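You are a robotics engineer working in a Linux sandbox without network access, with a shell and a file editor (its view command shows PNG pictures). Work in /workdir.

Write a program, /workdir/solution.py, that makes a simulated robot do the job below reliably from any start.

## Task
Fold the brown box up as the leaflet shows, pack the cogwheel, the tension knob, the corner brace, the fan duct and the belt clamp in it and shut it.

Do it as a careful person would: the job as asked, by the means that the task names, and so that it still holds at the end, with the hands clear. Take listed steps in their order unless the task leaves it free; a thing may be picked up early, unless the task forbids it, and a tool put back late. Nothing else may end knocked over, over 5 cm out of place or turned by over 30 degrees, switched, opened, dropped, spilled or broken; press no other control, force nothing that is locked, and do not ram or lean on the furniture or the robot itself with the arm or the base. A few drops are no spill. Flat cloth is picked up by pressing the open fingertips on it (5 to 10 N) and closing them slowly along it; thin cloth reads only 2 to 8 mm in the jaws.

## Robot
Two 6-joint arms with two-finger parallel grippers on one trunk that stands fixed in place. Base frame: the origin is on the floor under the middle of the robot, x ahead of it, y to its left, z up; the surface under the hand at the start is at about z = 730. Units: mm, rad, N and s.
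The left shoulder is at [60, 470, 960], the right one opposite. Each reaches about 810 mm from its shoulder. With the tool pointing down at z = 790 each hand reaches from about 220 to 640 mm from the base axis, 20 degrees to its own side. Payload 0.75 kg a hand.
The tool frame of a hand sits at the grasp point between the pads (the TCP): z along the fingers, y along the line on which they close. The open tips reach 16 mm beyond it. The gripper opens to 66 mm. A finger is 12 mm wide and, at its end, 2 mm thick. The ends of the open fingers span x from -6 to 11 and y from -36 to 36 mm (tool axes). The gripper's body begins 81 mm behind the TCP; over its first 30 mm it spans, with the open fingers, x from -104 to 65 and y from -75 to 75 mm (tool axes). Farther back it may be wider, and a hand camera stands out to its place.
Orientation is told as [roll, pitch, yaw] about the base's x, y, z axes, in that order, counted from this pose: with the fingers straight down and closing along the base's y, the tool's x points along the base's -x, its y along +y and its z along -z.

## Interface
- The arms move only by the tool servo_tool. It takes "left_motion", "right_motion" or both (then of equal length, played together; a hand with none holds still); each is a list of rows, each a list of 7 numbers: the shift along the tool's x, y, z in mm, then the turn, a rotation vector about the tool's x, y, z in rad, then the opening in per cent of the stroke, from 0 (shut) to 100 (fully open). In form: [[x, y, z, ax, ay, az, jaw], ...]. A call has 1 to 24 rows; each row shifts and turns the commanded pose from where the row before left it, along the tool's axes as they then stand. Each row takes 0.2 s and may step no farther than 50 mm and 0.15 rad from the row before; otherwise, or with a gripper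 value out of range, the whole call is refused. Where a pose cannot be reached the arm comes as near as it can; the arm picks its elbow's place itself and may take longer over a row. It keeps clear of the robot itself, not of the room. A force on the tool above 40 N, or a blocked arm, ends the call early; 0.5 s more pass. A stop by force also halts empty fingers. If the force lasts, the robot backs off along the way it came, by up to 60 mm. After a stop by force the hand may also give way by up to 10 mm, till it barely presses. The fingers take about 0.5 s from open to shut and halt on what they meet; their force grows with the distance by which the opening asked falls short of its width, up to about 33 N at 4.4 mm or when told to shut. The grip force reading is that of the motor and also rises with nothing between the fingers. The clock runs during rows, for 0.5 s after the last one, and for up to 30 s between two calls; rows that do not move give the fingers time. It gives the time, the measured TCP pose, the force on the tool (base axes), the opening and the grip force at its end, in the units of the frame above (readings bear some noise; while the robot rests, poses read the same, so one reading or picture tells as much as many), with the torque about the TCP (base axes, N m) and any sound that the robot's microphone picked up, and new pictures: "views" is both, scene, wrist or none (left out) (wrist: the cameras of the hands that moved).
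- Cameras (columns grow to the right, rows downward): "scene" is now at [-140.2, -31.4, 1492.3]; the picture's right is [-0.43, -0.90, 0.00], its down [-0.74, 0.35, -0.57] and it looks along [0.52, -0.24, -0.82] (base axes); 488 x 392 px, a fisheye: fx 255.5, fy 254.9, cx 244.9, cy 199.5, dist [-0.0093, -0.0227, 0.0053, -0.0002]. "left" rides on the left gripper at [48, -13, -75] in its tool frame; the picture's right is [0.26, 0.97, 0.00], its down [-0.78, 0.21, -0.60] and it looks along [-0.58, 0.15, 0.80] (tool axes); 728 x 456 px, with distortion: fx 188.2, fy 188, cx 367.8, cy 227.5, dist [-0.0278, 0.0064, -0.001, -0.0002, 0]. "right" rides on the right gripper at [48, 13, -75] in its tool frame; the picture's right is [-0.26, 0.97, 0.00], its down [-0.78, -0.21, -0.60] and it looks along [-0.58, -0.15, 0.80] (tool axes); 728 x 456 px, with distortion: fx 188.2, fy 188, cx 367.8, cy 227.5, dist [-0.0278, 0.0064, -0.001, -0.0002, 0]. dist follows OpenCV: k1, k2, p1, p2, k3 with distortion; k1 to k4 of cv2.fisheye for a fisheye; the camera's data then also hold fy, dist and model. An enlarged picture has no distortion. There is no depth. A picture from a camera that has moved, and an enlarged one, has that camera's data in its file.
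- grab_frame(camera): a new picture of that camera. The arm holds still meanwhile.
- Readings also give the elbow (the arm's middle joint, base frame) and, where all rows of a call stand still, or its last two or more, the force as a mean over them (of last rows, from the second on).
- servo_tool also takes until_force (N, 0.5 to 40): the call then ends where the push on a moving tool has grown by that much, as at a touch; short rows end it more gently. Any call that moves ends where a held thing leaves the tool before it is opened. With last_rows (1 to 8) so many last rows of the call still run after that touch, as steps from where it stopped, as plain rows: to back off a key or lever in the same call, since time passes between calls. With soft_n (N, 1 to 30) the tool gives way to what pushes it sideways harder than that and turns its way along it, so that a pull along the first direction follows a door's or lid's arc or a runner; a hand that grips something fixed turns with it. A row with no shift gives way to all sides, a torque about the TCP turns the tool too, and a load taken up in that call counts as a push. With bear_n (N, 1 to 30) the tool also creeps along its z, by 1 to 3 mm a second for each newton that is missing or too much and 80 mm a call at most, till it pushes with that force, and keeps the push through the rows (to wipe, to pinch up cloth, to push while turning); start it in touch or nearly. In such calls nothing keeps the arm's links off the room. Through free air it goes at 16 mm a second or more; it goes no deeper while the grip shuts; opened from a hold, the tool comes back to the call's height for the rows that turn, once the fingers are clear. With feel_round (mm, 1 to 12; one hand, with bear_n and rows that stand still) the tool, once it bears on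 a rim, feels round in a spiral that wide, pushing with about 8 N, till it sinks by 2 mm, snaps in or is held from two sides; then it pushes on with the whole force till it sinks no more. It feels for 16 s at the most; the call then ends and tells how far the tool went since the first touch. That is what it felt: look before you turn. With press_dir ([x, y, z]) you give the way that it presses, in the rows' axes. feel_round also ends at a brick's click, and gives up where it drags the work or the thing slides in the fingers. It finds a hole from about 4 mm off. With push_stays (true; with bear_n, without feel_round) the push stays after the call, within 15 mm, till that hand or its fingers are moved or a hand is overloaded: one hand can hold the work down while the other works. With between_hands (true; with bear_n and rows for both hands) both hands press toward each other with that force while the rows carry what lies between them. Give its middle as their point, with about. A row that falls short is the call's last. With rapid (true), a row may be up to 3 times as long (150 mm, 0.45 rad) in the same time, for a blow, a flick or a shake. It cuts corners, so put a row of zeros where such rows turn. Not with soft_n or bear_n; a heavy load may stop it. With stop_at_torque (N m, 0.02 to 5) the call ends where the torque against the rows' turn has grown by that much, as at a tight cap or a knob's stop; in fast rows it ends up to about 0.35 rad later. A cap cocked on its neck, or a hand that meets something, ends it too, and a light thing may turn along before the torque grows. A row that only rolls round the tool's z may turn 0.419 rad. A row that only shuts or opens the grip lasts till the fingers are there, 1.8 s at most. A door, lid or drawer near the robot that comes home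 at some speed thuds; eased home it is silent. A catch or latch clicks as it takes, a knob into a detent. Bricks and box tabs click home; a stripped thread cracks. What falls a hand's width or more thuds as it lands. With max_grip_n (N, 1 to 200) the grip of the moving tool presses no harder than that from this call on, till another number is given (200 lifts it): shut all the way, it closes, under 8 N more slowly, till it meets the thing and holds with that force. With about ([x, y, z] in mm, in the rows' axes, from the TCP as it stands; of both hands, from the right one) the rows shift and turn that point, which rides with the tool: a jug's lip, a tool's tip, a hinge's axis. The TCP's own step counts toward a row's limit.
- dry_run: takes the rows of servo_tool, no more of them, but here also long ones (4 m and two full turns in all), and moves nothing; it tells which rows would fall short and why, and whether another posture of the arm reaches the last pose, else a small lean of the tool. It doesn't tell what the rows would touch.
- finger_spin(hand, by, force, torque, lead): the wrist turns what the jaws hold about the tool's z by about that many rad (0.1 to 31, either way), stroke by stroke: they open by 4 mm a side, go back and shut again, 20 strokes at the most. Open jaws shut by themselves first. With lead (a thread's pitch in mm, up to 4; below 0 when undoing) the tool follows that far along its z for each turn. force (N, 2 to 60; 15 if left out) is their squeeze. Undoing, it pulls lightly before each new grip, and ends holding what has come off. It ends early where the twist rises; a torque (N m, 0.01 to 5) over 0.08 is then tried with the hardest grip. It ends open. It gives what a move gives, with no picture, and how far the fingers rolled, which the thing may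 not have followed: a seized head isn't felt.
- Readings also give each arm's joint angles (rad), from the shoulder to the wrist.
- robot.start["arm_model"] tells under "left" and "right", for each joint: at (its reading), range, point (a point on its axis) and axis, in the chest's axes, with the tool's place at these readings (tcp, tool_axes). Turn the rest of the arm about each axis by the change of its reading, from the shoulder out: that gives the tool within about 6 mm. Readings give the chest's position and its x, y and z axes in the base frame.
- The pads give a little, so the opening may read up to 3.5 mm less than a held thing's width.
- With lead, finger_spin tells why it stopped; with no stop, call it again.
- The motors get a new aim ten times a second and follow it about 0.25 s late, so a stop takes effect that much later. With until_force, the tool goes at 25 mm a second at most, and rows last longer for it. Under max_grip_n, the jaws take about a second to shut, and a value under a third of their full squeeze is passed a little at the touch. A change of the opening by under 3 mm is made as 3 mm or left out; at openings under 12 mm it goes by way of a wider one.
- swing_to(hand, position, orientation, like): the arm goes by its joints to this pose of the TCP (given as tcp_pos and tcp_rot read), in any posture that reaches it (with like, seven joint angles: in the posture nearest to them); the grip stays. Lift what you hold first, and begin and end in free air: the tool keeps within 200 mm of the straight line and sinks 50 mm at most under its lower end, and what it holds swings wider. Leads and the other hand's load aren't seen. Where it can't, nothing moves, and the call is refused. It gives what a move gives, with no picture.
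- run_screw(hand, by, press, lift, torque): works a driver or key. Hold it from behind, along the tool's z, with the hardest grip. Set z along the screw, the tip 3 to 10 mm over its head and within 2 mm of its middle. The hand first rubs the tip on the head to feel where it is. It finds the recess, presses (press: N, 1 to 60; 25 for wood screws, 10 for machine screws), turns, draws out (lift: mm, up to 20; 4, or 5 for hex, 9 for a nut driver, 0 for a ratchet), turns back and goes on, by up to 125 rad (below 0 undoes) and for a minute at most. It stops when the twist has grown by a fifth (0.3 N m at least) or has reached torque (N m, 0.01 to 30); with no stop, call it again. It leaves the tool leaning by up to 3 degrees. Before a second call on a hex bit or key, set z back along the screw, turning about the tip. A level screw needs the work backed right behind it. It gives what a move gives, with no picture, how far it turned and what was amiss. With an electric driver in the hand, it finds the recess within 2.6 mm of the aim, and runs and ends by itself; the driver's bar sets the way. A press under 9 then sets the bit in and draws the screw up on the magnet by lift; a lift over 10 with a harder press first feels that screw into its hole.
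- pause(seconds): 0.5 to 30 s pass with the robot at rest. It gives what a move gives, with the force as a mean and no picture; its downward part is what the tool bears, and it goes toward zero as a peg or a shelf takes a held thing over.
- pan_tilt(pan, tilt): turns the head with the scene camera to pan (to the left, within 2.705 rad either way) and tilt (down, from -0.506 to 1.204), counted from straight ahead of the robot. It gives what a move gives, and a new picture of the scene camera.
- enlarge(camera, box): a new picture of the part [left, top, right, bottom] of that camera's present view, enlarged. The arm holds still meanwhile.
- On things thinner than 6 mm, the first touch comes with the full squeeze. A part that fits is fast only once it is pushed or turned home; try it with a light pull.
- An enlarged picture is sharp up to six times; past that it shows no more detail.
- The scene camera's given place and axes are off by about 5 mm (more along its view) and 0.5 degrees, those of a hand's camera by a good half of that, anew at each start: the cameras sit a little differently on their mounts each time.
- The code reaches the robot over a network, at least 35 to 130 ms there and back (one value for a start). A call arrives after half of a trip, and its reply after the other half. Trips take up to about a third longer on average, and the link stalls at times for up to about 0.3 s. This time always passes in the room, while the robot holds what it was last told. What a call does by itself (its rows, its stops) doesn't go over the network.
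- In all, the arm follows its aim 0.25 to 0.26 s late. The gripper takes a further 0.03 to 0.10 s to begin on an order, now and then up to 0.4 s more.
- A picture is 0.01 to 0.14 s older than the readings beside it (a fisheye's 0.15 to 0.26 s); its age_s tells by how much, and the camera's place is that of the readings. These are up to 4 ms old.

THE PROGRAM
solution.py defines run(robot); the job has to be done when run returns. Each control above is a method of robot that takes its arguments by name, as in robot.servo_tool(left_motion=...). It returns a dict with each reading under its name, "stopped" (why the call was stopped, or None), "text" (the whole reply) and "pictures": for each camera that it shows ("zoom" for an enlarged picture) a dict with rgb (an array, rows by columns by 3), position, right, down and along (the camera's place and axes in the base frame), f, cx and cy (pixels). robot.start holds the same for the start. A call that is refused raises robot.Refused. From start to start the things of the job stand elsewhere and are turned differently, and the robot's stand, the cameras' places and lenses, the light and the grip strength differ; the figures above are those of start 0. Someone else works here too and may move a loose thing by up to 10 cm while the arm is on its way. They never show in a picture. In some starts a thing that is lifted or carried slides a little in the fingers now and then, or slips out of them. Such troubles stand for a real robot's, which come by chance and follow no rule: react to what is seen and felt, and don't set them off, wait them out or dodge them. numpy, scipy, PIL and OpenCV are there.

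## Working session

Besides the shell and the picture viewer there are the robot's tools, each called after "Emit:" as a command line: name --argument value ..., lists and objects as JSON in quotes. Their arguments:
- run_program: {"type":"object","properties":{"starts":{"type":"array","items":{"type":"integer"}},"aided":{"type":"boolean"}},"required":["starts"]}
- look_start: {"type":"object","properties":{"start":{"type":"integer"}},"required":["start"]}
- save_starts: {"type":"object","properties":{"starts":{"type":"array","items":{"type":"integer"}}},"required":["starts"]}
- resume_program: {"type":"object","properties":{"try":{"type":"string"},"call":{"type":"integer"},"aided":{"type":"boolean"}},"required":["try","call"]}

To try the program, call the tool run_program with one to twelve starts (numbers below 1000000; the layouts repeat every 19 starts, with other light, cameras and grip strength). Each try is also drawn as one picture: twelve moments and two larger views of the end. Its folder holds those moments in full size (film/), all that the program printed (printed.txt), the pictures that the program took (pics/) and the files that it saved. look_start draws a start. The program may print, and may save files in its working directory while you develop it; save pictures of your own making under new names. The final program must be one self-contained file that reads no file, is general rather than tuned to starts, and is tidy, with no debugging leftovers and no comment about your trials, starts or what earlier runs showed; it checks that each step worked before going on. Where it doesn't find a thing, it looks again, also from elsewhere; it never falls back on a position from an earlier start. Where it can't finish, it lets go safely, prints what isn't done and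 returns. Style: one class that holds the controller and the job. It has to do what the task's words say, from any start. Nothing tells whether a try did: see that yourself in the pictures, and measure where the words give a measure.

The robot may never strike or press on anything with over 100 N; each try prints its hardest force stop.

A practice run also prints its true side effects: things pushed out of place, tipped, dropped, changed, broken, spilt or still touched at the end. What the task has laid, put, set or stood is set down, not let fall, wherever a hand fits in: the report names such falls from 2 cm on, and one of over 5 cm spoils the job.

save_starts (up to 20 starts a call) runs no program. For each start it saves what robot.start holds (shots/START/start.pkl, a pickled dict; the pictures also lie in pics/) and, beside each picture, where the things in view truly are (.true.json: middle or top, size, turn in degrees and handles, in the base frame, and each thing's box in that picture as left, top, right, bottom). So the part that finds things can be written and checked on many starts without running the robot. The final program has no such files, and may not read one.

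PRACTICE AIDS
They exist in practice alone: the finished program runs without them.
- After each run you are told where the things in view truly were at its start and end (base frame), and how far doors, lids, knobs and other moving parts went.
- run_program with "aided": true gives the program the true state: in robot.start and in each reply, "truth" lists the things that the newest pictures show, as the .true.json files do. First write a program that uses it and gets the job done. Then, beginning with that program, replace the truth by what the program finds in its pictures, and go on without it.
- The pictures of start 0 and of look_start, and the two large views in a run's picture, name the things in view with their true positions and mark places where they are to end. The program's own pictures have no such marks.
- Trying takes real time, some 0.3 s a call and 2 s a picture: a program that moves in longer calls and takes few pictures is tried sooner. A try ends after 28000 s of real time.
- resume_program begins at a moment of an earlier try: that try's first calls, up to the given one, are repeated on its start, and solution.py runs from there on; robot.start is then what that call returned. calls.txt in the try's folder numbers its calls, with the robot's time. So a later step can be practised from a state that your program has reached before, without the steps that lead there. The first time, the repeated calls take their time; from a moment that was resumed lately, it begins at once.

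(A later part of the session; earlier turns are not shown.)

```bash
cd /workdir; cat src/ctl.py src/see.py src/look.py
```

```text
class BoxPacker:
    """The controller of both arms and the job."""

    def __init__(self, robot):
        self.robot = robot
        self.now = robot.start
        self.rng = np.random.default_rng(0)
        self.errors = {h: np.zeros(18) for h in HANDS}     # joint zeros, camera mount, arm mount
        self.scene_error = np.eye(4)
        self.aim = {h: self.joints(h) for h in HANDS}      # joint readings wanted
        self.sent = {}                                     # tool poses commanded
        self.unsure = set()                                # hands whose command a stop has reset
        self.way = {h: np.zeros(6) for h in HANDS}         # the way each joint last moved, -1 to 1
        self.gap = {h: STROKE for h in HANDS}
        self.grip = {h: 200 for h in HANDS}
        self.push = {h: np.zeros(3) for h in HANDS}        # the force that each fingertip is to exert
        self.plain = dict(robot.start["pictures"])         # an unenlarged picture of each camera
        self.in_tool = {h: self.camera_in_tool(h, self.plain[h]) for h in HANDS}
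        self.clicks = 0
        self.box = np.eye(4)
        self.angles = dict.fromkeys(PANELS, 0.0)
        self.parts = {}                                    # name: (pose, grips)
        self.clutter = np.zeros((0, 3))                    # (x, y, colour) of all that lies on the table
        self.others = np.zeros((0, 3))                     # the same of the things that aren't part of the job

    # ---- the arms

    def joints(self, hand):
        return np.array(self.now[hand + "_joint angles"], float)[[0, 1, 3, 4, 5, 6]]

    def mount(self, hand):
        e = self.errors[hand]
        return frame(p=e[12:15]) @ about(shoulder(hand), e[15:])

    def pose_at(self, hand, q):
        """Where the tool truly is at these joint readings."""
        return self.mount(hand) @ chain(hand, q + self.errors[hand][:6])[0]

    def pose(self, hand):
        return self.pose_at(hand, self.joints(hand))

    def joints_for(self, hand, T, like=vec(0, 0, 0, 0, 1, 0)):
        """The joint readings at which the tool truly is at T, or None if the arm can't get there."""
        zeros = self.errors[hand][:6]
        q = solve_joints(hand, np.linalg.inv(self.mount(hand)) @ T, like)
        if q is None or (q - zeros < JOINT_LOW + 0.03).any() or (q - zeros > JOINT_HIGH - 0.03).any():
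            return None
        return q - zeros

    def command(self, hand, q, way):
        """The pose to ask for so that the soft joints, moving that way, come to rest at q."""
        load = gravity(hand, q)
        sag = vec(0, 0.005 + 0.0028 * load[1], 0.005, 0.0115 * load[3] - 0.001, 0.0128 * load[4], 0)
        friction = vec(0.0025, 0.0087 + 0.0014 * abs(load[1]), 0.0076, 0.0015, 0.002, 0.0025)
        return chain(hand, q - sag + way * friction)[0]

    def strained(self, hand, q, push):
        """The joint angles to aim for so that the fingertips, held at q, exert that force."""
        T, axes, at = chain(hand, q)
        return q + np.cross(axes, apply(T, Z * TIP) - at) @ push / 1000 / JOINT_STIFFNESS

    def swing(self, hand, q):
        """Goes to q through free air; this also tells for certain what pose is commanded."""
        self.way[hand] = np.clip((q - self.joints(hand)) / 0.01, -1, 1)
        T = self.command(hand, q, self.way[hand])
        angles = Rotation.from_matrix(T[:3, :3] @ DOWN).as_euler("xyz")
        self.now = self.robot.swing_to(hand=hand, position=T[:3, 3].tolist(), orientation=angles.tolist(),
                                       like=np.insert(q, 2, 0).tolist())
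        self.aim[hand], self.sent[hand], self.push[hand] = q, T, np.zeros(3)
        self.unsure.discard(hand)

    def play(self, tracks, grip=200, **options):
        """Plays {hand: [(joints, gap, push), ...]}, one entry for each 0.2 s, squeezing with `grip` N at most."""
        if any(self.grip[h] != grip for h in tracks):
            options["max_grip_n"] = grip
            self.grip.update(dict.fromkeys(tracks, grip))
        count = max(map(len, tracks.values()))
        rows = {h: [] for h in tracks}
        for i in range(count):
            steps, parts = {}, 1
            for h, track in tracks.items():
                q, gap, push = track[min(i, len(track) - 1)]
                goal = self.strained(h, q, push)
                self.way[h] = np.clip(self.way[h] + (goal - self.strained(h, self.aim[h], self.push[h])) / 0.002, -1, 1)
                T = self.command(h, goal, self.way[h] * max(0, 1 - np.linalg.norm(push) / 10))
                step = np.linalg.inv(self.sent[h]) @ T
                parts = max(parts, int(np.linalg.norm(step[:3, 3]) / 49) + 1,
                            int(np.linalg.norm(rotvec(step[:3, :3])) / 0.148) + 1)
                steps[h] = step
                self.aim[h], self.sent[h], self.gap[h], self.push[h] = q, T, gap, push
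            for h, step in steps.items():
                for k in range(parts):
                    part = np.linalg.inv(blend(np.eye(4), step, k / parts)) @ blend(np.eye(4), step, (k + 1) / parts)
                    rows[h].append([*part[:3, 3].tolist(), *rotvec(part[:3, :3]).tolist(),
                                    float(np.clip(100 * self.gap[h] / STROKE, 0, 100))])
        total = len(next(iter(rows.values())))
        for first in range(0, total, 24):
            self.now = self.robot.servo_tool(**{h + "_motion": r[first:first + 24] for h, r in rows.items()}, **options)
            self.clicks += self.now["text"].partition("heard:")[2].partition("\n")[0].count("click")
            if self.now["stopped"] or "out of reach" in self.now["text"]:
                for h in tracks:
                    self.aim[h], self.way[h], self.push[h] = self.joints(h), np.zeros(6), np.zeros(3)
                    self.sent[h] = self.command(h, self.aim[h], self.way[h])
                    self.unsure.add(h)
                raise Stopped(self.now["stopped"] or "out of reach")

    def track(self, hand, waypoints, speed):
        """Joint steps along straight lines through [(pose, gap[, push]), ...] at `speed` mm/s."""
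        q, gap, push = self.aim[hand], self.gap[hand], self.push[hand]
        T, steps = self.pose_at(hand, q), []
        for goal, new_gap, *force in waypoints:
            new_gap, new_push = gap if new_gap is None else new_gap, force[0] if force else np.zeros(3)
            length = max(np.linalg.norm(goal[:3, 3] - T[:3, 3]), abs(new_gap - gap) / 2,
                         np.linalg.norm(new_push - push) * speed / 40,
                         np.linalg.norm(rotvec(T[:3, :3].T @ goal[:3, :3])) * max(80, speed * 1.5))
            n = max(1, int(np.ceil(length / (0.2 * speed) - 0.05)))
            for i in range(1, n + 1):
                last, q = q, self.joints_for(hand, blend(T, goal, i / n), q)
                if q is None:
                    raise Stopped(f"the {hand} arm does not reach")
                parts = int(abs(q - last).max() / 0.2) + 1
                steps += [(last + (q - last) * k / parts, new_gap and gap + (new_gap - gap) * i / n, push + (new_push - push) * i / n)
                          for k in range(1, parts + 1)]
            T, gap, push = goal, new_gap, new_push
        return steps

    def move(self, hand, waypoints, speed=150, rest=0, **options):
        steps = self.track(hand, waypoints, speed)
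        self.play({hand: steps + steps[-1:] * rest}, **options)

    def travel(self, hand, T, gap=None, **options):
        """Goes to T by turning the joints evenly."""
        if hand in self.unsure:
            self.swing(hand, self.aim[hand])
        start, goal = self.aim[hand], self.joints_for(hand, T)
        if goal is None:
            raise Stopped(f"the {hand} arm does not reach")
        poses = [chain(hand, start + (goal - start) * s)[0] for s in np.linspace(0, 1, 9)]
        n = int(8 * max(max(np.linalg.norm(a[:3, 3] - b[:3, 3]) / 42, np.linalg.norm(rotvec(a[:3, :3].T @ b[:3, :3])) / 0.135)
                        for a, b in zip(poses, poses[1:]))) + 1
        gap = self.gap[hand] if gap is None else gap
        self.play({hand: [(start + (goal - start) * min(i / n, 1), gap, np.zeros(3)) for i in range(1, n + 2)]}, **options)

    def park_pose(self, hand):
        return frame(DOWN, (330, -400 * SIDE[hand], 1030))

    def park(self):
        """Lifts the hands clear of the box and takes them out of the scene camera's view."""
        for hand in HANDS:
            T = self.pose_at(hand, self.aim[hand])
            if np.linalg.norm(T[:3, 3] - self.park_pose(hand)[:3, 3]) > 40:
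                for height in np.arange(TABLE + 110 - T[2, 3], 10, -20):
                    if self.joints_for(hand, raised(T, height)) is not None:
                        self.move(hand, [(raised(T, height), None)])
                        break
                self.travel(hand, self.park_pose(hand), STROKE)

    def strain_of(self, hand, poses, wrist=0.4, floor=8):
        """How awkward a path is for the arm: near its limits or a straight wrist, near the table or what stands round it."""
        q, cost = vec(0, 0, 0, 0, 1, 0), 0
        for T in poses:
            last, q = q, self.joints_for(hand, T, q)
            if q is None or (T is not poses[0] and abs(q - last).max() > 2.2):
                return np.inf
            x, _, z = apply(T, HAND_HULL).T
            joints = 8 * max(wrist - q[4], 0) + 8 * max(0.6 - q[2], 0) + 4 * max(abs(q[5]) - 2.5, 0) + 0.03 * abs(q[5])
            room = max(np.minimum(PLATE_EDGE - x, PLATE_TOP - z).max(), TABLE + floor - z.min(), 0)
            leaflet = max((x - 0.7 * (z - TABLE)).max() - LEAFLET_FOOT, 0)
            cost = max(cost, joints + 0.2 * room + 0.003 * leaflet)
        return cost

    def easiest(self, hand, path, tilts=(0, 10, -10, 20, -20, 30, -30), wrist=0.4):
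        """The style (half roll of the hand, tilt about its closing line) in which path(style) suits the arm best."""
        styles = [(flip, tilt * DEG) for tilt in tilts for flip in (1, -1)]
        costs = [self.strain_of(hand, path(style), wrist) + abs(style[1]) for style in styles]
        if min(costs) == np.inf:
            raise Stopped(f"the {hand} arm does not reach")
        return styles[np.argmin(costs)]

    def back_off(self, hand):
        """Lets go of whatever the fingers hold and draws them out."""
        self.gap[hand] = gap = min(max(self.now[hand + "_width"] + 6, 16), STROKE)
        T = self.pose(hand)
        for _ in range(3):
            try:
                self.move(hand, [(T @ frame(p=(0, 0, -6)), gap), (frame(p=(0, 0, 35)) @ T @ frame(p=(0, 0, -30)), gap)], 80)
                return
            except Stopped:
                pass

    def attempt(self, step, *args):
        """Runs a step and tells whether it ran to its end; if not, the hands let go."""
        try:
            step(*args)
            return True
        except (Stopped, self.robot.Refused):
            for hand in HANDS:
                if self.pose(hand)[2, 3] < TABLE + 250:
                    self.back_off(hand)
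            return False

    # ---- the cameras

    def camera_in_tool(self, hand, picture):
        return np.linalg.inv(chain(hand, self.joints(hand))[0]) @ camera_pose(picture)

    def hand_camera(self, hand, in_tool):
        """Where a camera that is said to sit at `in_tool` truly is."""
        e = self.errors[hand]
        return self.pose(hand) @ frame(turn(e[9:12]) @ in_tool[:3, :3], in_tool[:3, 3] + e[6:9])

    def view(self, camera, points):
        """An enlarged picture that holds the points, and where its camera truly is."""
        plain = self.plain[camera]
        size = vec(*plain["rgb"].shape[1::-1])
        pose = self.scene_error @ camera_pose(plain) if camera == "scene" else self.hand_camera(camera, self.in_tool[camera])
        pixels = np.clip(project(plain, pose, points), 0, size)
        middle, half = (pixels.max(0) + pixels.min(0)) / 2, np.maximum(np.ptp(pixels, axis=0) / 2 + 2, 30)
        if camera == "scene":
            half = half.max()
        box = np.r_[np.maximum(middle - half, 0), np.minimum(middle + half, size)]
        picture = self.robot.enlarge(camera=camera, box=[int(v) for v in box])["pictures"]["zoom"]
        if camera == "scene":
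            return picture, self.scene_error @ camera_pose(picture)
        return picture, self.hand_camera(camera, self.camera_in_tool(camera, picture))

    def search(self, profiles, offsets, J, spread, start, rounds=14, wide=True):
        """The parameters at which most line pieces meet a peak of their profiles (cross-entropy search)."""
        rows, step = np.arange(len(profiles)), offsets[1] - offsets[0]
        sharp = np.maximum(profiles, 0)
        blurred = gaussian_filter1d(sharp, 3, axis=1) * 1.5
        mean, cov = np.zeros(len(spread)), np.diag(spread ** 2) * (1 if wide else 0.1)
        for k in range(rounds):
            table = blurred if wide and k < 6 else sharp
            tried = self.rng.multivariate_normal(mean, cov, 5000 if wide and k < 3 else 800)
            at = np.clip((tried @ J.T - offsets[0]) / step, 0, len(offsets) - 1.001)
            low = at.astype(int)
            score = (table[rows, low] + (at - low) * (table[rows, low + 1] - table[rows, low])).sum(1)
            best = tried[np.argsort(0.25 * (((tried + start) / spread) ** 2).sum(1) - score)[:60]]
            mean, cov = best.mean(0), np.cov(best.T) + 0.1 * cov
        at = np.clip(np.round((J @ mean - offsets[0]) / step).astype(int), 0, len(offsets) - 1)
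        return mean, profiles[rows, at]

    def place_camera(self, picture, pose, spread):
        """Fits a camera's pose to the dark lines of the flat blank; gives it with its information matrix."""
        shades, brown = brown_shades(picture)
        ends = []
        for a, b, width in DARK_LINES:
            cuts = np.linspace(vec(*a, CARD), vec(*b, CARD), max(1, round(np.hypot(*np.subtract(a, b)) / 22)) + 1)
            ends += [(p, q, width) for p, q in zip(cuts, cuts[1:])]
        A, B = (apply(self.box, [e[i] for e in ends]) for i in (0, 1))
        widths, middle, along = np.array([e[2] for e in ends]), (A + B) / 2, unit(B - A)
        moved = np.zeros(6)
        for reach in (34, 20, 18):
            sight = middle - pose[:3, 3]
            normal = unit(np.cross(along, sight))
            offsets = np.arange(-reach, reach + 0.1, 0.5)
            points = (A[:, None, None] + (B - A)[:, None, None] * np.linspace(0.05, 0.95, 12)[:, None]
                      + normal[:, None, None] * offsets[:, None, None])
            pixels = project(picture, pose, points)
            light, seen = sample(shades, pixels).mean(2), sample(brown, pixels).min(2)
            sigma = 2 * np.maximum(widths * np.abs((normal * np.cross(along, Z)).sum(1)) / 2.2,
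                                   0.8 * np.linalg.norm(sight, axis=1) / picture["f"])
            profiles = np.array([np.tanh(gaussian_filter1d(g, s, order=2, mode="nearest") * s * s / 0.03)
                                 * (gaussian_filter1d(v, 1.2 * s, mode="nearest") > 0.97)
                                 for g, v, s in zip(light, seen, sigma)])
            J = -np.c_[normal, np.cross(sight, normal)]
            step, scores = self.search(profiles, offsets, J, spread, moved, wide=reach > 30)
            moved += step
            pose = frame(turn(step[3:]) @ pose[:3, :3], pose[:3, 3] + step[:3])
        good = scores > 0.2
        if good.sum() < 20 or good.sum() < 0.8 * (scores != 0).sum():
            return None
        return pose, J[good].T @ J[good] / 0.6 ** 2

    def find_blank(self):
        """Finds the flat blank by matching its dark lines in a top view of the table."""
        low, high, step = vec(100, -680), vec(700, 260), 2.0
        picture, pose = self.view("scene", [vec(x, y, TABLE) for x in (210, 620) for y in (-600, 150)])
        pixels = project(picture, pose, table_grid(low, high, step, CARD))
        light, seen = (sample(image, pixels) for image in brown_shades(picture))
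        seen = cv2.erode(seen, np.ones((9, 9))) > 0.9
        dark = (np.tanh((cv2.GaussianBlur(light, (0, 0), 3) - cv2.GaussianBlur(light, (0, 0), 1)) / 0.02) * seen)
        dark, best = np.float32(dark), []
        for yaw in np.radians(np.arange(-180, 180, 1.5)):
            lines, R = np.zeros((321, 321), np.float32), turn(Z * yaw)[:2, :2]
            for a, b, _ in DARK_LINES:
                cv2.line(lines, *(tuple(int(v) for v in (R @ p / step + 160)[::-1] * 16) for p in (a, b)), 1, 1, shift=4)
            lines = cv2.GaussianBlur(lines, (0, 0), 1) - cv2.GaussianBlur(lines, (0, 0), 3)
            match = cv2.filter2D(dark, -1, lines, borderType=cv2.BORDER_CONSTANT)
            best.append((match.max(), yaw, np.unravel_index(match.argmax(), match.shape)))
        _, yaw, cell = max(best)
        self.box = frame(turn(Z * yaw), (*(low + step * np.array(cell)), TABLE))
        fit = self.place_camera(picture, pose, vec(3, 3, 3, 0.005, 0.005, 0.02))
        return fit and (np.linalg.inv(self.box) @ fit[0], fit[1], camera_pose(picture))

    def calibrate(self, scene_fit):
        """Looks at the blank from several postures and works out the errors of both arms and all cameras."""
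        views = []
        for hand in HANDS:
            for offset, lean, heading, roll in (
                    ((0, 10, 190), 0.25, 0.0, 0.0), ((-30, 50, 120), 0.55, -0.7, -0.5), ((20, -20, 130), 0.2, 0.8, -1.3),
                    ((30, 40, 110), 0.5, 0.7, -0.8), ((10, 0, 150), 0.0, 0.0, -0.2), ((-20, 30, 110), 0.1, 0.0, 1.0),
                    ((0, 60, 150), 0.4, -0.3, 1.9)):
                T = self.viewpoint(hand, offset, lean, heading, roll)
                if T is None:
                    continue
                self.travel(hand, T, STROKE, views="wrist")
                picture = self.now["pictures"][hand]
                in_tool = self.camera_in_tool(hand, picture)
                fit = self.place_camera(picture, self.hand_camera(hand, in_tool), vec(7, 7, 5, 0.04, 0.04, 0.04))
                if fit:
                    views.append((hand, self.joints(hand), in_tool, np.linalg.inv(self.box) @ fit[0], fit[1]))
                    self.adjust(views, scene_fit)
            self.move(hand, [(frame(p=(0, 0, 60)) @ self.pose_at(hand, self.aim[hand]), None)])
            self.travel(hand, self.park_pose(hand))
        if min(sum(v[0] == h for v in views) for h in HANDS) < 4:
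            raise Unfinished("the hands' cameras did not make out the blank")

    def viewpoint(self, hand, offset, lean, heading, roll):
        """A pose over the blank, leaning away from the arm's shoulder, drawn in till the arm reaches it."""
        s = SIDE[hand]
        tip = self.box[:3, 3] + offset
        tip[0] = np.clip(tip[0], 310, 420)
        for _ in range(12):
            out = unit((tip - shoulder(hand)) * (1, 1, 0))
            R = turn(np.cross(turn(Z * s * heading) @ out, Z) * lean) @ turn(Z * s * roll) @ DOWN
            q = self.joints_for(hand, frame(R, tip))
            if q is not None and q[2] > 0.7 and q[4] > 0.3:
                return frame(R, tip)
            tip = tip - out * 15 * (q is None or q[2] <= 0.7)
            lean += 0.04 if q is None or q[2] <= 0.7 else -0.08
        return None

    def adjust(self, views, scene_fit):
        """Least squares over all views for the arms' errors, the scene camera's error and the blank's place."""
        one_arm = [0.02, 0.01, 0.01, 0.04, 0.04, 0.04] + [3] * 3 + [0.006] * 3 + [3] * 3 + [0.005] * 3
        spread = np.array(one_arm * 2 + [5] * 3 + [0.009] * 3 + [50, 50, 0.3])
        box, scene = self.box, scene_fit[2]

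        def unpack(x):
            self.errors = {"right": x[:18], "left": x[18:36]}
            self.scene_error = frame(p=x[36:39]) @ about(scene[:3, 3], x[39:42])
            self.box = frame(turn(Z * x[44]) @ box[:3, :3], box[:3, 3] + (x[42], x[43], 0))

        def weight(information):
            noise = np.linalg.inv(information + np.diag(vec(9, 9, 9, 0.05, 0.05, 0.05) ** -2))
            return np.linalg.cholesky(np.linalg.inv(noise + np.diag(vec(0.3, 0.3, 0.3, 1e-3, 1e-3, 1e-3) ** 2))).T

        def misfit(x):
            unpack(x)
            pairs = [(self.scene_error @ scene, scene_fit[0])]
            for hand, q, in_tool, seen, _ in views:
                e = self.errors[hand]
                pairs.append((self.pose_at(hand, q) @ frame(turn(e[9:12]) @ in_tool[:3, :3], in_tool[:3, 3] + e[6:9]), seen))
            out = []
            for (held, seen), w in zip(pairs, weights):
                seen = self.box @ seen
                r = w @ np.r_[seen[:3, 3] - held[:3, 3], cv2.Rodrigues(seen[:3, :3] @ held[:3, :3].T)[0].ravel()]
                out.append(r / (1 + r @ r / 30) ** 0.25)
            return np.concatenate(out + [x / spread])

        weights = [weight(scene_fit[1])] + [weight(v[4]) for v in views]
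        x = np.zeros(len(spread))
        x[:36] = np.r_[self.errors["right"], self.errors["left"]]
        for _ in range(4):
            r = misfit(x)
            J = np.array([(misfit(x + d * 1e-3) - r) / 1e-3 for d in np.diag(spread)]).T
            x = x - np.linalg.lstsq(J, r, rcond=None)[0] * spread
        self.misfit = misfit(x)

    def prepare(self):
        for hand in HANDS:
            self.swing(hand, self.joints_for(hand, self.park_pose(hand)))
        self.now = self.robot.pan_tilt(pan=-0.2, tilt=0.95)
        self.plain["scene"] = self.now["pictures"]["scene"]
        scene_fit = self.find_blank()
        if not scene_fit:
            raise Unfinished("the flat box was not found")
        self.calibrate(scene_fit)

    def overlook(self, target, outward, slants, height):
        """Takes a hand's camera over a point, to look at it from outside at one of the slants; tells which hand."""
        options = []
        for hand, slant, roll in product(HANDS, slants, (0, 25, -25, 50, -50)):
            R = turn(np.cross(Z, outward) * (slant + 5) * DEG) @ turn(Z * roll * DEG) @ np.array([outward, np.cross(-Z, outward), -Z]).T
            T = frame(R, target + (outward * np.tan(slant * DEG) + Z) * height - R @ self.in_tool[hand][:3, 3])
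            options.append((self.strain_of(hand, [T], wrist=0.2) - 0.03 * slant + 0.01 * abs(roll) + (hand == "left"), hand, T))
        cost, hand, T = min(options, key=lambda option: option[0])
        if cost == np.inf:
            raise Stopped("no camera can be taken there")
        self.travel(hand, T, STROKE)
        return hand

    def look(self, name):
        """Finds where the box is and how far the named panel is folded, from afar and then from near by."""
        self.park()
        self.locate(self.view("scene", apply(self.box, prism(across((150, -330), (150, 190)), 50))), name)
        point, outward = LOOKOUTS[name.rstrip("+-")]
        mirror = (-1 if name[-1] == "-" else 1, 1, 1)
        point, outward = vec(*point, 0) * mirror, vec(*outward, 0) * mirror
        hand = self.overlook(apply(self.box, point), self.box[:3, :3] @ outward, (20, 15, 10, 5, 0, -5), 220)
        corners = [point + outward * a + np.cross(Z, outward) * b + Z * c for a, b, c in product((-150, 35), (-150, 150), (0, 45))]
        self.refine(self.view(hand, apply(self.box, corners)), name)
        if hand == "left":
            self.park()
```

```bash
cd /workdir; cat src/fold.py src/roll.py src/lid.py src/job.py
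```

```text
    # ---- folding

    def angle(self, name):
        """How far a crease is folded; for the inner wall, its double crease."""
        return self.angles[name] + (self.angles["top"] if name == "inner" else 0)

    def panel(self, name, **angles):
        """Where a panel of the flat blank now is."""
        return self.box @ panel_frames({**self.angles, **angles})[name]

    def crease(self, name):
        """A frame at the middle of a flap's crease: x toward its free edge when flat, z up."""
        out = np.cross(Z, vec(*PANELS[name][2], 0))
        return self.box @ frame(np.array([out, np.cross(Z, out), Z]).T, (*FLAPS[name][0], 0))

    @staticmethod
    def astride(crease, outer, lean, gap, style):
        """The pose with the fingers across a crease, the outer fingertip at (x, z), leaning inward."""
        closing = vec(np.cos(lean), 0, np.sin(lean))
        return crease @ tool_pose(vec(outer[0], 0, outer[1]) - closing * gap / 2, np.cross(Y, closing), closing, style)

    def lever(self, name, most):
        """Raises a low flap: one fingertip holds the blank down while the other lifts the flap by its edge."""
        hand, length, start = "right", FLAPS[name][1], self.angle(name)
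        crease = self.crease(name) @ frame(p=(-3, 0, 0))
        inner = vec(-min(60 - length, 20), CARD)
        reach = underside(length, start) - inner
        overlap = reach[1] + reach[0] * CARD / np.hypot(*reach)

        def lean(angle):
            reach = underside(length, angle) - inner
            return np.arctan2(reach[1], reach[0]) - np.arcsin(overlap / np.hypot(*reach))

        def at(angle, style):
            gap = np.sqrt(((underside(length, angle) - inner) ** 2).sum() - overlap ** 2)
            return self.astride(crease, inner + gap * vec(np.cos(lean(angle)), np.sin(lean(angle))), lean(angle), gap, style), gap

        end = max(a for a in np.linspace(start, most, 60) if lean(a) < 32 * DEG)
        style = self.easiest(hand, lambda style: [frame(p=12 * crease[:3, 0]) @ at(start, style)[0]]
                             + [at(a, style)[0] for a in np.linspace(start, end, 3)], wrist=0.2)
        gap = at(start, style)[1]

        def outside(x, z):
            return self.astride(crease, (inner[0] + gap + x, z), -0.1, gap, style), gap

        self.travel(hand, *outside(9, 60))
        self.move(hand, [outside(9, 6)], rest=1)
        self.move(hand, [outside(9, -0.5)], 20, rest=1)
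        crease = raised(crease, np.clip(self.pose(hand)[2, 3] - outside(9, 0)[0][2, 3], -1, 3))
        self.move(hand, [outside(9, 0.6), outside(0, 0.3)], 25, rest=1)
        T = raised(at(start, style)[0], -0.5)
        self.move(hand, [(T, gap), (T, gap), (T, gap, -5 * Z), (T, gap, -17 * Z)], 25, rest=2)
        press = -(17 + np.clip(22 - self.now[hand + "_wrist_force"][2], 0, 10)) * Z - 2 * crease[:3, 0]
        self.move(hand, [at(start, style) + (press,)])
        self.play({hand: [(self.aim[hand], max(gap - 12, 0), press)] * 3}, grip=13)
        way = [at(start + (end - start) * s ** 2.2, style) for s in np.linspace(0.1, 1, 24)]
        self.move(hand, [(T, max(gap - 12, 0), press) for T, gap in way], 40, grip=13)
        self.now = self.robot.pause(seconds=5)
        self.move(hand, [(at(end, style)[0], self.now[hand + "_width"], press / 4)], rest=1, grip=3)
        self.back_off(hand)

    def draw(self, name):
        """Draws the blank outward with a fingertip against the slope of a raised flap."""
        crease = self.crease(name)
        style = self.easiest("right", lambda style: [self.astride(crease, (x, 5), 0, 0, style) for x in (0, 50)])
        low, far = (self.astride(crease, (x, CARD + 1), 0, 0, style) for x in (0, 50))
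        self.travel("right", raised(low, 60), 0)
        self.move("right", [(raised(low, 8), 0)], 100)
        self.move("right", [(low, 0), (low, 0, -2 * Z), (far, 0, -2 * Z), (raised(far, 50), 0)], 40)

    def scoop(self, name, style):
        """Closes the fingers on a raised flap and so sets it upright; tells how far from the crease the tips are."""
        hand, length, start, crease = "right", FLAPS[name][1], self.angle(name), self.crease(name)
        bite = min(underside(length, start)[1] - 4.5, 16)

        def at(angle, before=0, beyond=0):
            edge = underside(length, angle)
            height = edge[1] - bite
            inner = (height - CARD / 2) / np.tan(angle) - CARD / 2 / np.sin(angle)
            gap = max(edge[0] - inner, CARD) + before + beyond
            return self.astride(crease, (max(edge[0], inner + CARD) + beyond, height), 0, gap, style), gap

        T, gap = at(start, 9, 7)
        self.travel(hand, raised(T, 55), gap)
        self.move(hand, [(T, gap)], 80, rest=1)
        self.move(hand, [(at(a)[0], (at(a)[1] - 6) * (at(a)[1] > 19), -np.interp(a / DEG, (40, 60), (0, 4)) * Z)
                         for a in np.linspace(start, np.pi / 2, 8)], 25, rest=2)
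        return length - bite

    def tip_over(self, name, style, radius, peak):
        """Bends a pinched flap over to `peak`, holds it till it has set, and lets go of it upright."""
        hand, crease, steep = "right", self.crease(name), 133 * DEG

        def at(angle, push=5):
            lean = min(angle, steep) - np.pi / 2
            gap = CARD + 10 * np.tan(angle - np.pi / 2 - lean)
            return self.astride(crease, underside(radius, angle), lean, gap, style), 0, -push * Z

        def reached():
            x, _, z = apply(np.linalg.inv(crease) @ self.pose(hand), (0, style[0] * self.now[hand + "_width"] / 2, TIP))
            return np.arctan2(z - CARD / 2, x) + np.arcsin(CARD / 2 / radius)

        self.move(hand, [at(a) for a in np.linspace(np.pi / 2, min(peak, steep), 5)[1:]], 50, rest=1)
        if peak > steep:
            self.move(hand, [at(steep, 10)])
            push = 14
            for _ in range(4):
                self.move(hand, [at(peak, push)], 20, rest=2, grip=8)
                missing = (peak - reached()) / DEG
                if missing < 1.5 or push >= 28:
                    break
                push = min(push + 2 + 0.8 * missing, 28)
        self.now = self.robot.pause(seconds=14)
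        self.move(hand, [at(a) for a in np.linspace(min(peak, steep), 95 * DEG, 4)], 50)
        T = at(95 * DEG)[0]
        self.move(hand, [(T, 18), (T, 18), (T @ frame(p=(0, 0, -40)), 18)], 80)

    def stand_up(self, name, peak):
        crease, length = self.crease(name), FLAPS[name][1]
        style = self.easiest("right", lambda style: [self.astride(crease, tip, lean * DEG, gap, style) for tip, lean, gap in (
            ((length + 3, 5), 0, 50), ((2, 22), 0, 3), ((-10, 20), 22, 3), ((-18, 15), 43, 5))])
        self.tip_over(name, style, self.scoop(name, style), peak)

    def turn_ear(self, name, peak):
        """Pinches an ear from above, turns it in to `peak`, holds it till it has set and lets go."""
        hand, start, push = "right", self.angle(name), -6 * Z
        _, (_, y), axis, _ = PANELS[name]
        k = 1 if name[-1] == "+" else -1

        def at(angle, style):
            return self.panel(name, **{name: angle}) @ tool_pose(vec(k * 116, y + axis[0] * 30, CARD / 2), -k * X, Z, style)

        def path(style):
            return [at(a, style) for a in np.linspace(start, peak, 6)] + [
                at(a, style) @ frame(p=(0, 0, -45)) for a in (np.pi / 2, start)]

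        if min(self.strain_of(hand, path((flip, 0))) for flip in (1, -1)) > 2.5:
            peak = min(peak, start + 125 * DEG)                      # the wrist can't roll all the way at once
        style = self.easiest(hand, path)
        T = at(start, style)
        self.travel(hand, T @ frame(p=(0, 0, -45)), 26)
        self.move(hand, [(T, 26)], 80, rest=1)
        self.move(hand, [(T, 0), (T, 0), (T, 0), (T, 0, push)], 40)
        self.move(hand, [(at(a, style), 0, push) for a in np.linspace(start, peak, 9)[1:]], 50, rest=1)
        self.now = self.robot.pause(seconds=14)
        self.move(hand, [(at(a, style), 0, push) for a in np.linspace(peak, 92 * DEG, 4)[1:]], 60)
        T = at(92 * DEG, style)
        self.move(hand, [(T, 0), (T, 18), (T, 18), (T @ frame(p=(0, 0, -40)), 18)], 80)

    def shift(self, goal):
        """Slides the box to `goal` by its far side wall."""
        hand, push = "right", -3 * Z

        def at(s, style):
            return blend(self.box, goal, s) @ tool_pose(vec(86.5, 0, 27), -Z, X, style)

        style = self.easiest(hand, lambda style: [at(s, style) for s in (0, 0.5, 1)])
        T, end = at(0, style), at(1, style)
        self.travel(hand, raised(T, 60), 30)
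        self.move(hand, [(T, 30)], 80, rest=1)
        self.move(hand, [(T, 0), (T, 0), (T, 0), (T, 0, push)], 40)
        self.move(hand, [(at(s, style), 0, push) for s in np.linspace(0, 1, 5)[1:]], 60, rest=1)
        self.box = goal
        self.move(hand, [(end, 30), (end, 30), (raised(end, 60), 30)], 100)

    def in_box(self, y, z, lean, style):
        """A pose over the box's middle line, closing across the box and leaning toward its front."""
        return self.box @ tool_pose(vec(0, y, z), vec(0, -np.sin(lean), -np.cos(lean)), X, style)

    def pin(self, hand, T, gap, force):
        """Sets the fingertips down at T and leaves them pressing."""
        self.travel(hand, raised(T, 70), gap)
        self.move(hand, [(raised(T, 8), gap)], 100)
        self.move(hand, [(T, gap), (T, gap, -force * Z)], 30, rest=3)

    def unpin(self, hand):
        T = self.pose_at(hand, self.aim[hand])
        self.move(hand, [(T, None), (raised(T, 70), None)], 100)

    def press(self, y, z, force):
        """Presses on the box from above with both fingertips, wide apart."""
        style = self.easiest("right", lambda style: [self.in_box(y, z + up, 0, style) for up in (0, 70)], tilts=(0, 10, -10, 20, -20))
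        self.pin("right", self.in_box(y, z, 0, style), 60, force)
        self.unpin("right")

    def front_crease(self):
        return self.box @ frame(np.array([Y, -X, Z]).T, (0, 81.5, 0))

    @staticmethod
    def on_inner(front, fold, y):
        """(x, z) from the front crease of a point on the inner wall's outer face."""
        return apply(panel_frames(front_angles(front, fold))["inner"], (0, y, 0))[1:] - (81.5, 0)

    def with_floor_held(self, step):
        self.pin("right", self.in_box(-40, CARD, -0.5, (1, 0)), 8, 18)
        step()
        self.unpin("right")

    def lift_front(self):
        """Gets a finger under the raised edge of the inner wall and bends the front wall up with it."""
        hand, crease, gap = "left", self.front_crease(), 56
        edge = self.on_inner(self.angle("front"), self.angle("inner"), 176)
        arc = [self.on_inner(a * DEG, 22 * DEG, 156) for a in np.linspace(25, 92, 8)]
        style = self.easiest(hand, lambda style: [self.astride(crease, tip, -40 * DEG, gap, style) for tip in (edge, arc[4], arc[-1])])

        def at(tip):
            return self.astride(crease, tip, -40 * DEG, gap, style), gap

        self.travel(hand, *at((edge[0] + 15, 60)))
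        self.move(hand, [at((edge[0] + 10, 8))], rest=1)
        self.move(hand, [at((edge[0] + 8, 1.5)) + (-3 * Z,), at((edge[0] - 0.8 * edge[1] - 2, 1.5))], 25, rest=1)
        self.move(hand, [at((edge[0] - 17, max(22, edge[1] + 5)))], 30)
        self.move(hand, [at(tip) for tip in arc if tip[1] > edge[1]], 40)
        self.now = self.robot.pause(seconds=4)
        self.move(hand, [at(arc[5]), at(arc[3]), at((90, 70)), at((100, 120))], 60)

    def roll_front(self):
        """Sweeps the inner wall over the top of the front wall and squeezes the two together."""
        hand, crease = "left", self.front_crease()
        start, fold = self.angle("front"), self.angle("inner")

        def at(front, fold, style):
            tip = self.on_inner(front, fold, 169) + (2 * max(np.cos(fold), 0), 0)
            outer = self.on_inner(front, 0, 126.6)[0] + np.interp(fold / DEG, (120, 150, 180), (9, 3, 0))
            lean = np.interp(front + fold, np.radians((90, 180)), (-35 * DEG, 0))
            gap = np.clip((outer - tip[0]) / np.cos(lean), 4, 62)
            return (self.astride(crease, tip + gap * vec(np.cos(lean), np.sin(lean)), lean, gap, style), gap,
                    -np.interp(fold / DEG, (90, 150), (0, 12)) * Z)

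        rise = [(a, fold) for a in np.linspace(start, np.pi / 2, 4)]
        over = [(np.pi / 2, b) for b in np.linspace(fold, np.pi, 11)[1:]]
        style = self.easiest(hand, lambda style: [at(*a, style)[0] for a in rise[::3] + over[::3]], tilts=(0, 10, -10, 20, -20))
        first, gap, _ = at(start - 12 * DEG, fold, style)
        self.travel(hand, frame(p=15 * crease[:3, 0] + 45 * Z) @ first, gap)
        self.move(hand, [(first, gap)], 80)
        self.move(hand, [at(*a, style) for a in rise + over], 40, rest=1)
        T, _, push = at(*over[-1], style)
        self.move(hand, [(T, 0, push)], 40, rest=5)
        self.back_off(hand)

    def lift_lid(self):
        """Raises the lid by its flap till the back wall keeps it off the table."""
        hand = "right"

        def at(s, style):
            return self.panel("flap", back=40 * DEG * s, lid=10 * DEG * s, flap=np.pi / 2) @ tool_pose(vec(0, -298, CARD / 2), Y, Z, style)

        style = self.easiest(hand, lambda style: [at(s, style) for s in (0, 0.5, 1)])
        T = at(0, style)
        self.travel(hand, raised(T, 50), 30)
        self.move(hand, [(T, 30), (T, 0)], 80, rest=3)
        self.move(hand, [(at(s, style), 0) for s in np.linspace(0, 1, 7)[1:]], 60)
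        self.now = self.robot.pause(seconds=5)
        T = at(0.5, style)
        self.move(hand, [(at(0.75, style), 0), (T, 0), (T, 30), (T, 30), (T @ frame(p=(0, 0, -45)), 30)], 80)
        self.angles.update(back=20 * DEG, lid=0.0)

    def sweep_lid(self):
        """Gets the fingers behind the lid and pushes it up, over and down."""
        hand, start = "right", (self.angle("back") + self.angle("lid")) / DEG
        _, end, height = apply(panel_frames(self.angles)["lid"], (0, -279, 0))

        def behind(back, lid):
            clear = np.interp(back + lid, (45, 135), (9, 4))
            return apply(panel_frames({"back": back * DEG, "lid": lid * DEG})["lid"], (0, -232, -clear))[1:]

        if start < 40:
            entry = [(end - 45, height + 80), (end - 45, height + 40), (end - 35, 18), (end + 25, 18)]
        else:
            entry = [apply(panel_frames(self.angles)["lid"], (0, y, -40))[1:] for y in (-320, -232)]
        arc = [behind(*a) for a in ((35, 5), (50, 8), (65, 10), (80, 12), (90, 17), (90, 32), (90, 47), (90, 60),
                                    (88, 72), (86, 82), (86, 88), (88, 90)) if sum(a) > min(start, 170)]
        entry, arc = ([(self.in_box(y, z, -40 * DEG, (1, 0)), 50) for y, z in tips] for tips in (entry, arc))
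        self.travel(hand, *entry[0])
        self.move(hand, entry[1:], 100)
        self.move(hand, arc, 45, rest=2)

    def close_lid(self):
        """Shuts the lid while the left fingers hold the box by its front wall and lead the flap in behind it."""
        self.pin("left", self.in_box(74, 50, 28 * DEG, (-1, 0)), 50, 22)
        if self.angle("back") + self.angle("lid") < 14 * DEG:
            self.lift_lid()
        self.sweep_lid()
        self.unpin("left")
        self.unpin("right")
        self.angles.update(back=88 * DEG, lid=90 * DEG)

    # ---- the job

    def bring_to(self, spot, name):
        """Looks at the box and the named panel, and slides the box to the spot unless it stands there."""
        goal, marks = on_table(*spot), [(0, 130, 0), (0, -215, 0)]
        for _ in range(8):
            self.look(name)
            if np.linalg.norm(apply(self.box, marks) - apply(goal, marks), axis=1).max() < 22:
                return
            if not self.clear_way(goal):
                self.attempt(self.shift, goal)
        raise Unfinished("the box could not be slid to where the arms reach it")

    def raise_flap(self, name, spot, peak, enough):
        """Folds a flap upright: levers it till the fingers can take it, then bends it over so that it stays."""
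        bends = 0
        for _ in range(12):
            if spot:
                self.bring_to(spot, name)
            else:
                self.look(name)
            if self.angle(name) > (enough - 4 * max(bends - 1, 0)) * DEG:
                return
            if self.angle(name) < 27 * DEG:
                self.attempt(self.lever, name, 75 * DEG)
            else:
                self.attempt(self.stand_up, name, min(peak + 5 * bends, 158) * DEG)
                bends += 1
        raise Unfinished(f"the {name} panel is not folded")

    def fold_ear(self, name):
        for turns in range(6):
            self.bring_to(NEAR_EDGE_SPOT, name)
            if self.angle(name) > (80 - 3 * max(turns - 1, 0)) * DEG:
                return
            self.attempt(self.turn_ear, name, min(154 + 3 * turns, 160) * DEG)
        raise Unfinished(f"the {name} panel is not folded")

    def fold_front(self):
        """Raises the front wall, rolls the inner wall over the ears and presses its tabs home."""
        presses = 0
        for _ in range(14):
            self.bring_to(FRONT_SPOT, "inner")
            front, fold = self.angle("front") / DEG, self.angle("inner") / DEG
            if front > 78 and fold > 155:
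                if self.clicks >= 2 and presses or presses >= 3:
                    return
                self.attempt(self.press, 77, 49, 28)
                presses += 1
            elif front > 33:
                self.clicks = presses = 0
                self.attempt(self.with_floor_held, self.roll_front)
            elif self.on_inner(front * DEG, fold * DEG, 176)[1] > 4.5:
                self.attempt(self.with_floor_held, self.lift_front)
            else:
                self.attempt(self.lever, "inner", 44 * DEG)
        raise Unfinished("the front wall is not folded")

    def shut(self):
        for _ in range(6):
            self.bring_to(PACKING_SPOT, "lid")
            fold = (self.angle("back") + self.angle("lid")) / DEG
            if fold > 176:
                return
            if fold > 168:
                self.attempt(self.press, 50, 49, 8)
            else:
                self.attempt(self.close_lid)
        raise Unfinished("the lid is not shut")

    def steps(self):
        return [("finding the box", self.prepare),
                ("clearing the box's way", lambda: self.clear_way(on_table(*NEAR_EDGE_SPOT))),
                ("the far side", lambda: self.raise_flap("side+", None, 146, 81)),
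                ("the near side", lambda: self.raise_flap("side-", NEAR_EDGE_SPOT, 146, 81)),
                ("the front ears", lambda: [self.fold_ear("front ear" + s) for s in "+-"]),
                ("the back ears", lambda: [self.fold_ear("back ear" + s) for s in "+-"]),
                ("the front wall", self.fold_front),
                ("the far wing", lambda: self.raise_flap("wing+", FRONT_SPOT, 150, 84)),
                ("the near wing", lambda: self.raise_flap("wing-", NEAR_EDGE_SPOT, 150, 84)),
                ("the tuck flap", lambda: self.raise_flap("flap", NEAR_EDGE_SPOT, 156, 77)),
                ("packing", self.pack),
                ("shutting the lid", self.shut)]
```

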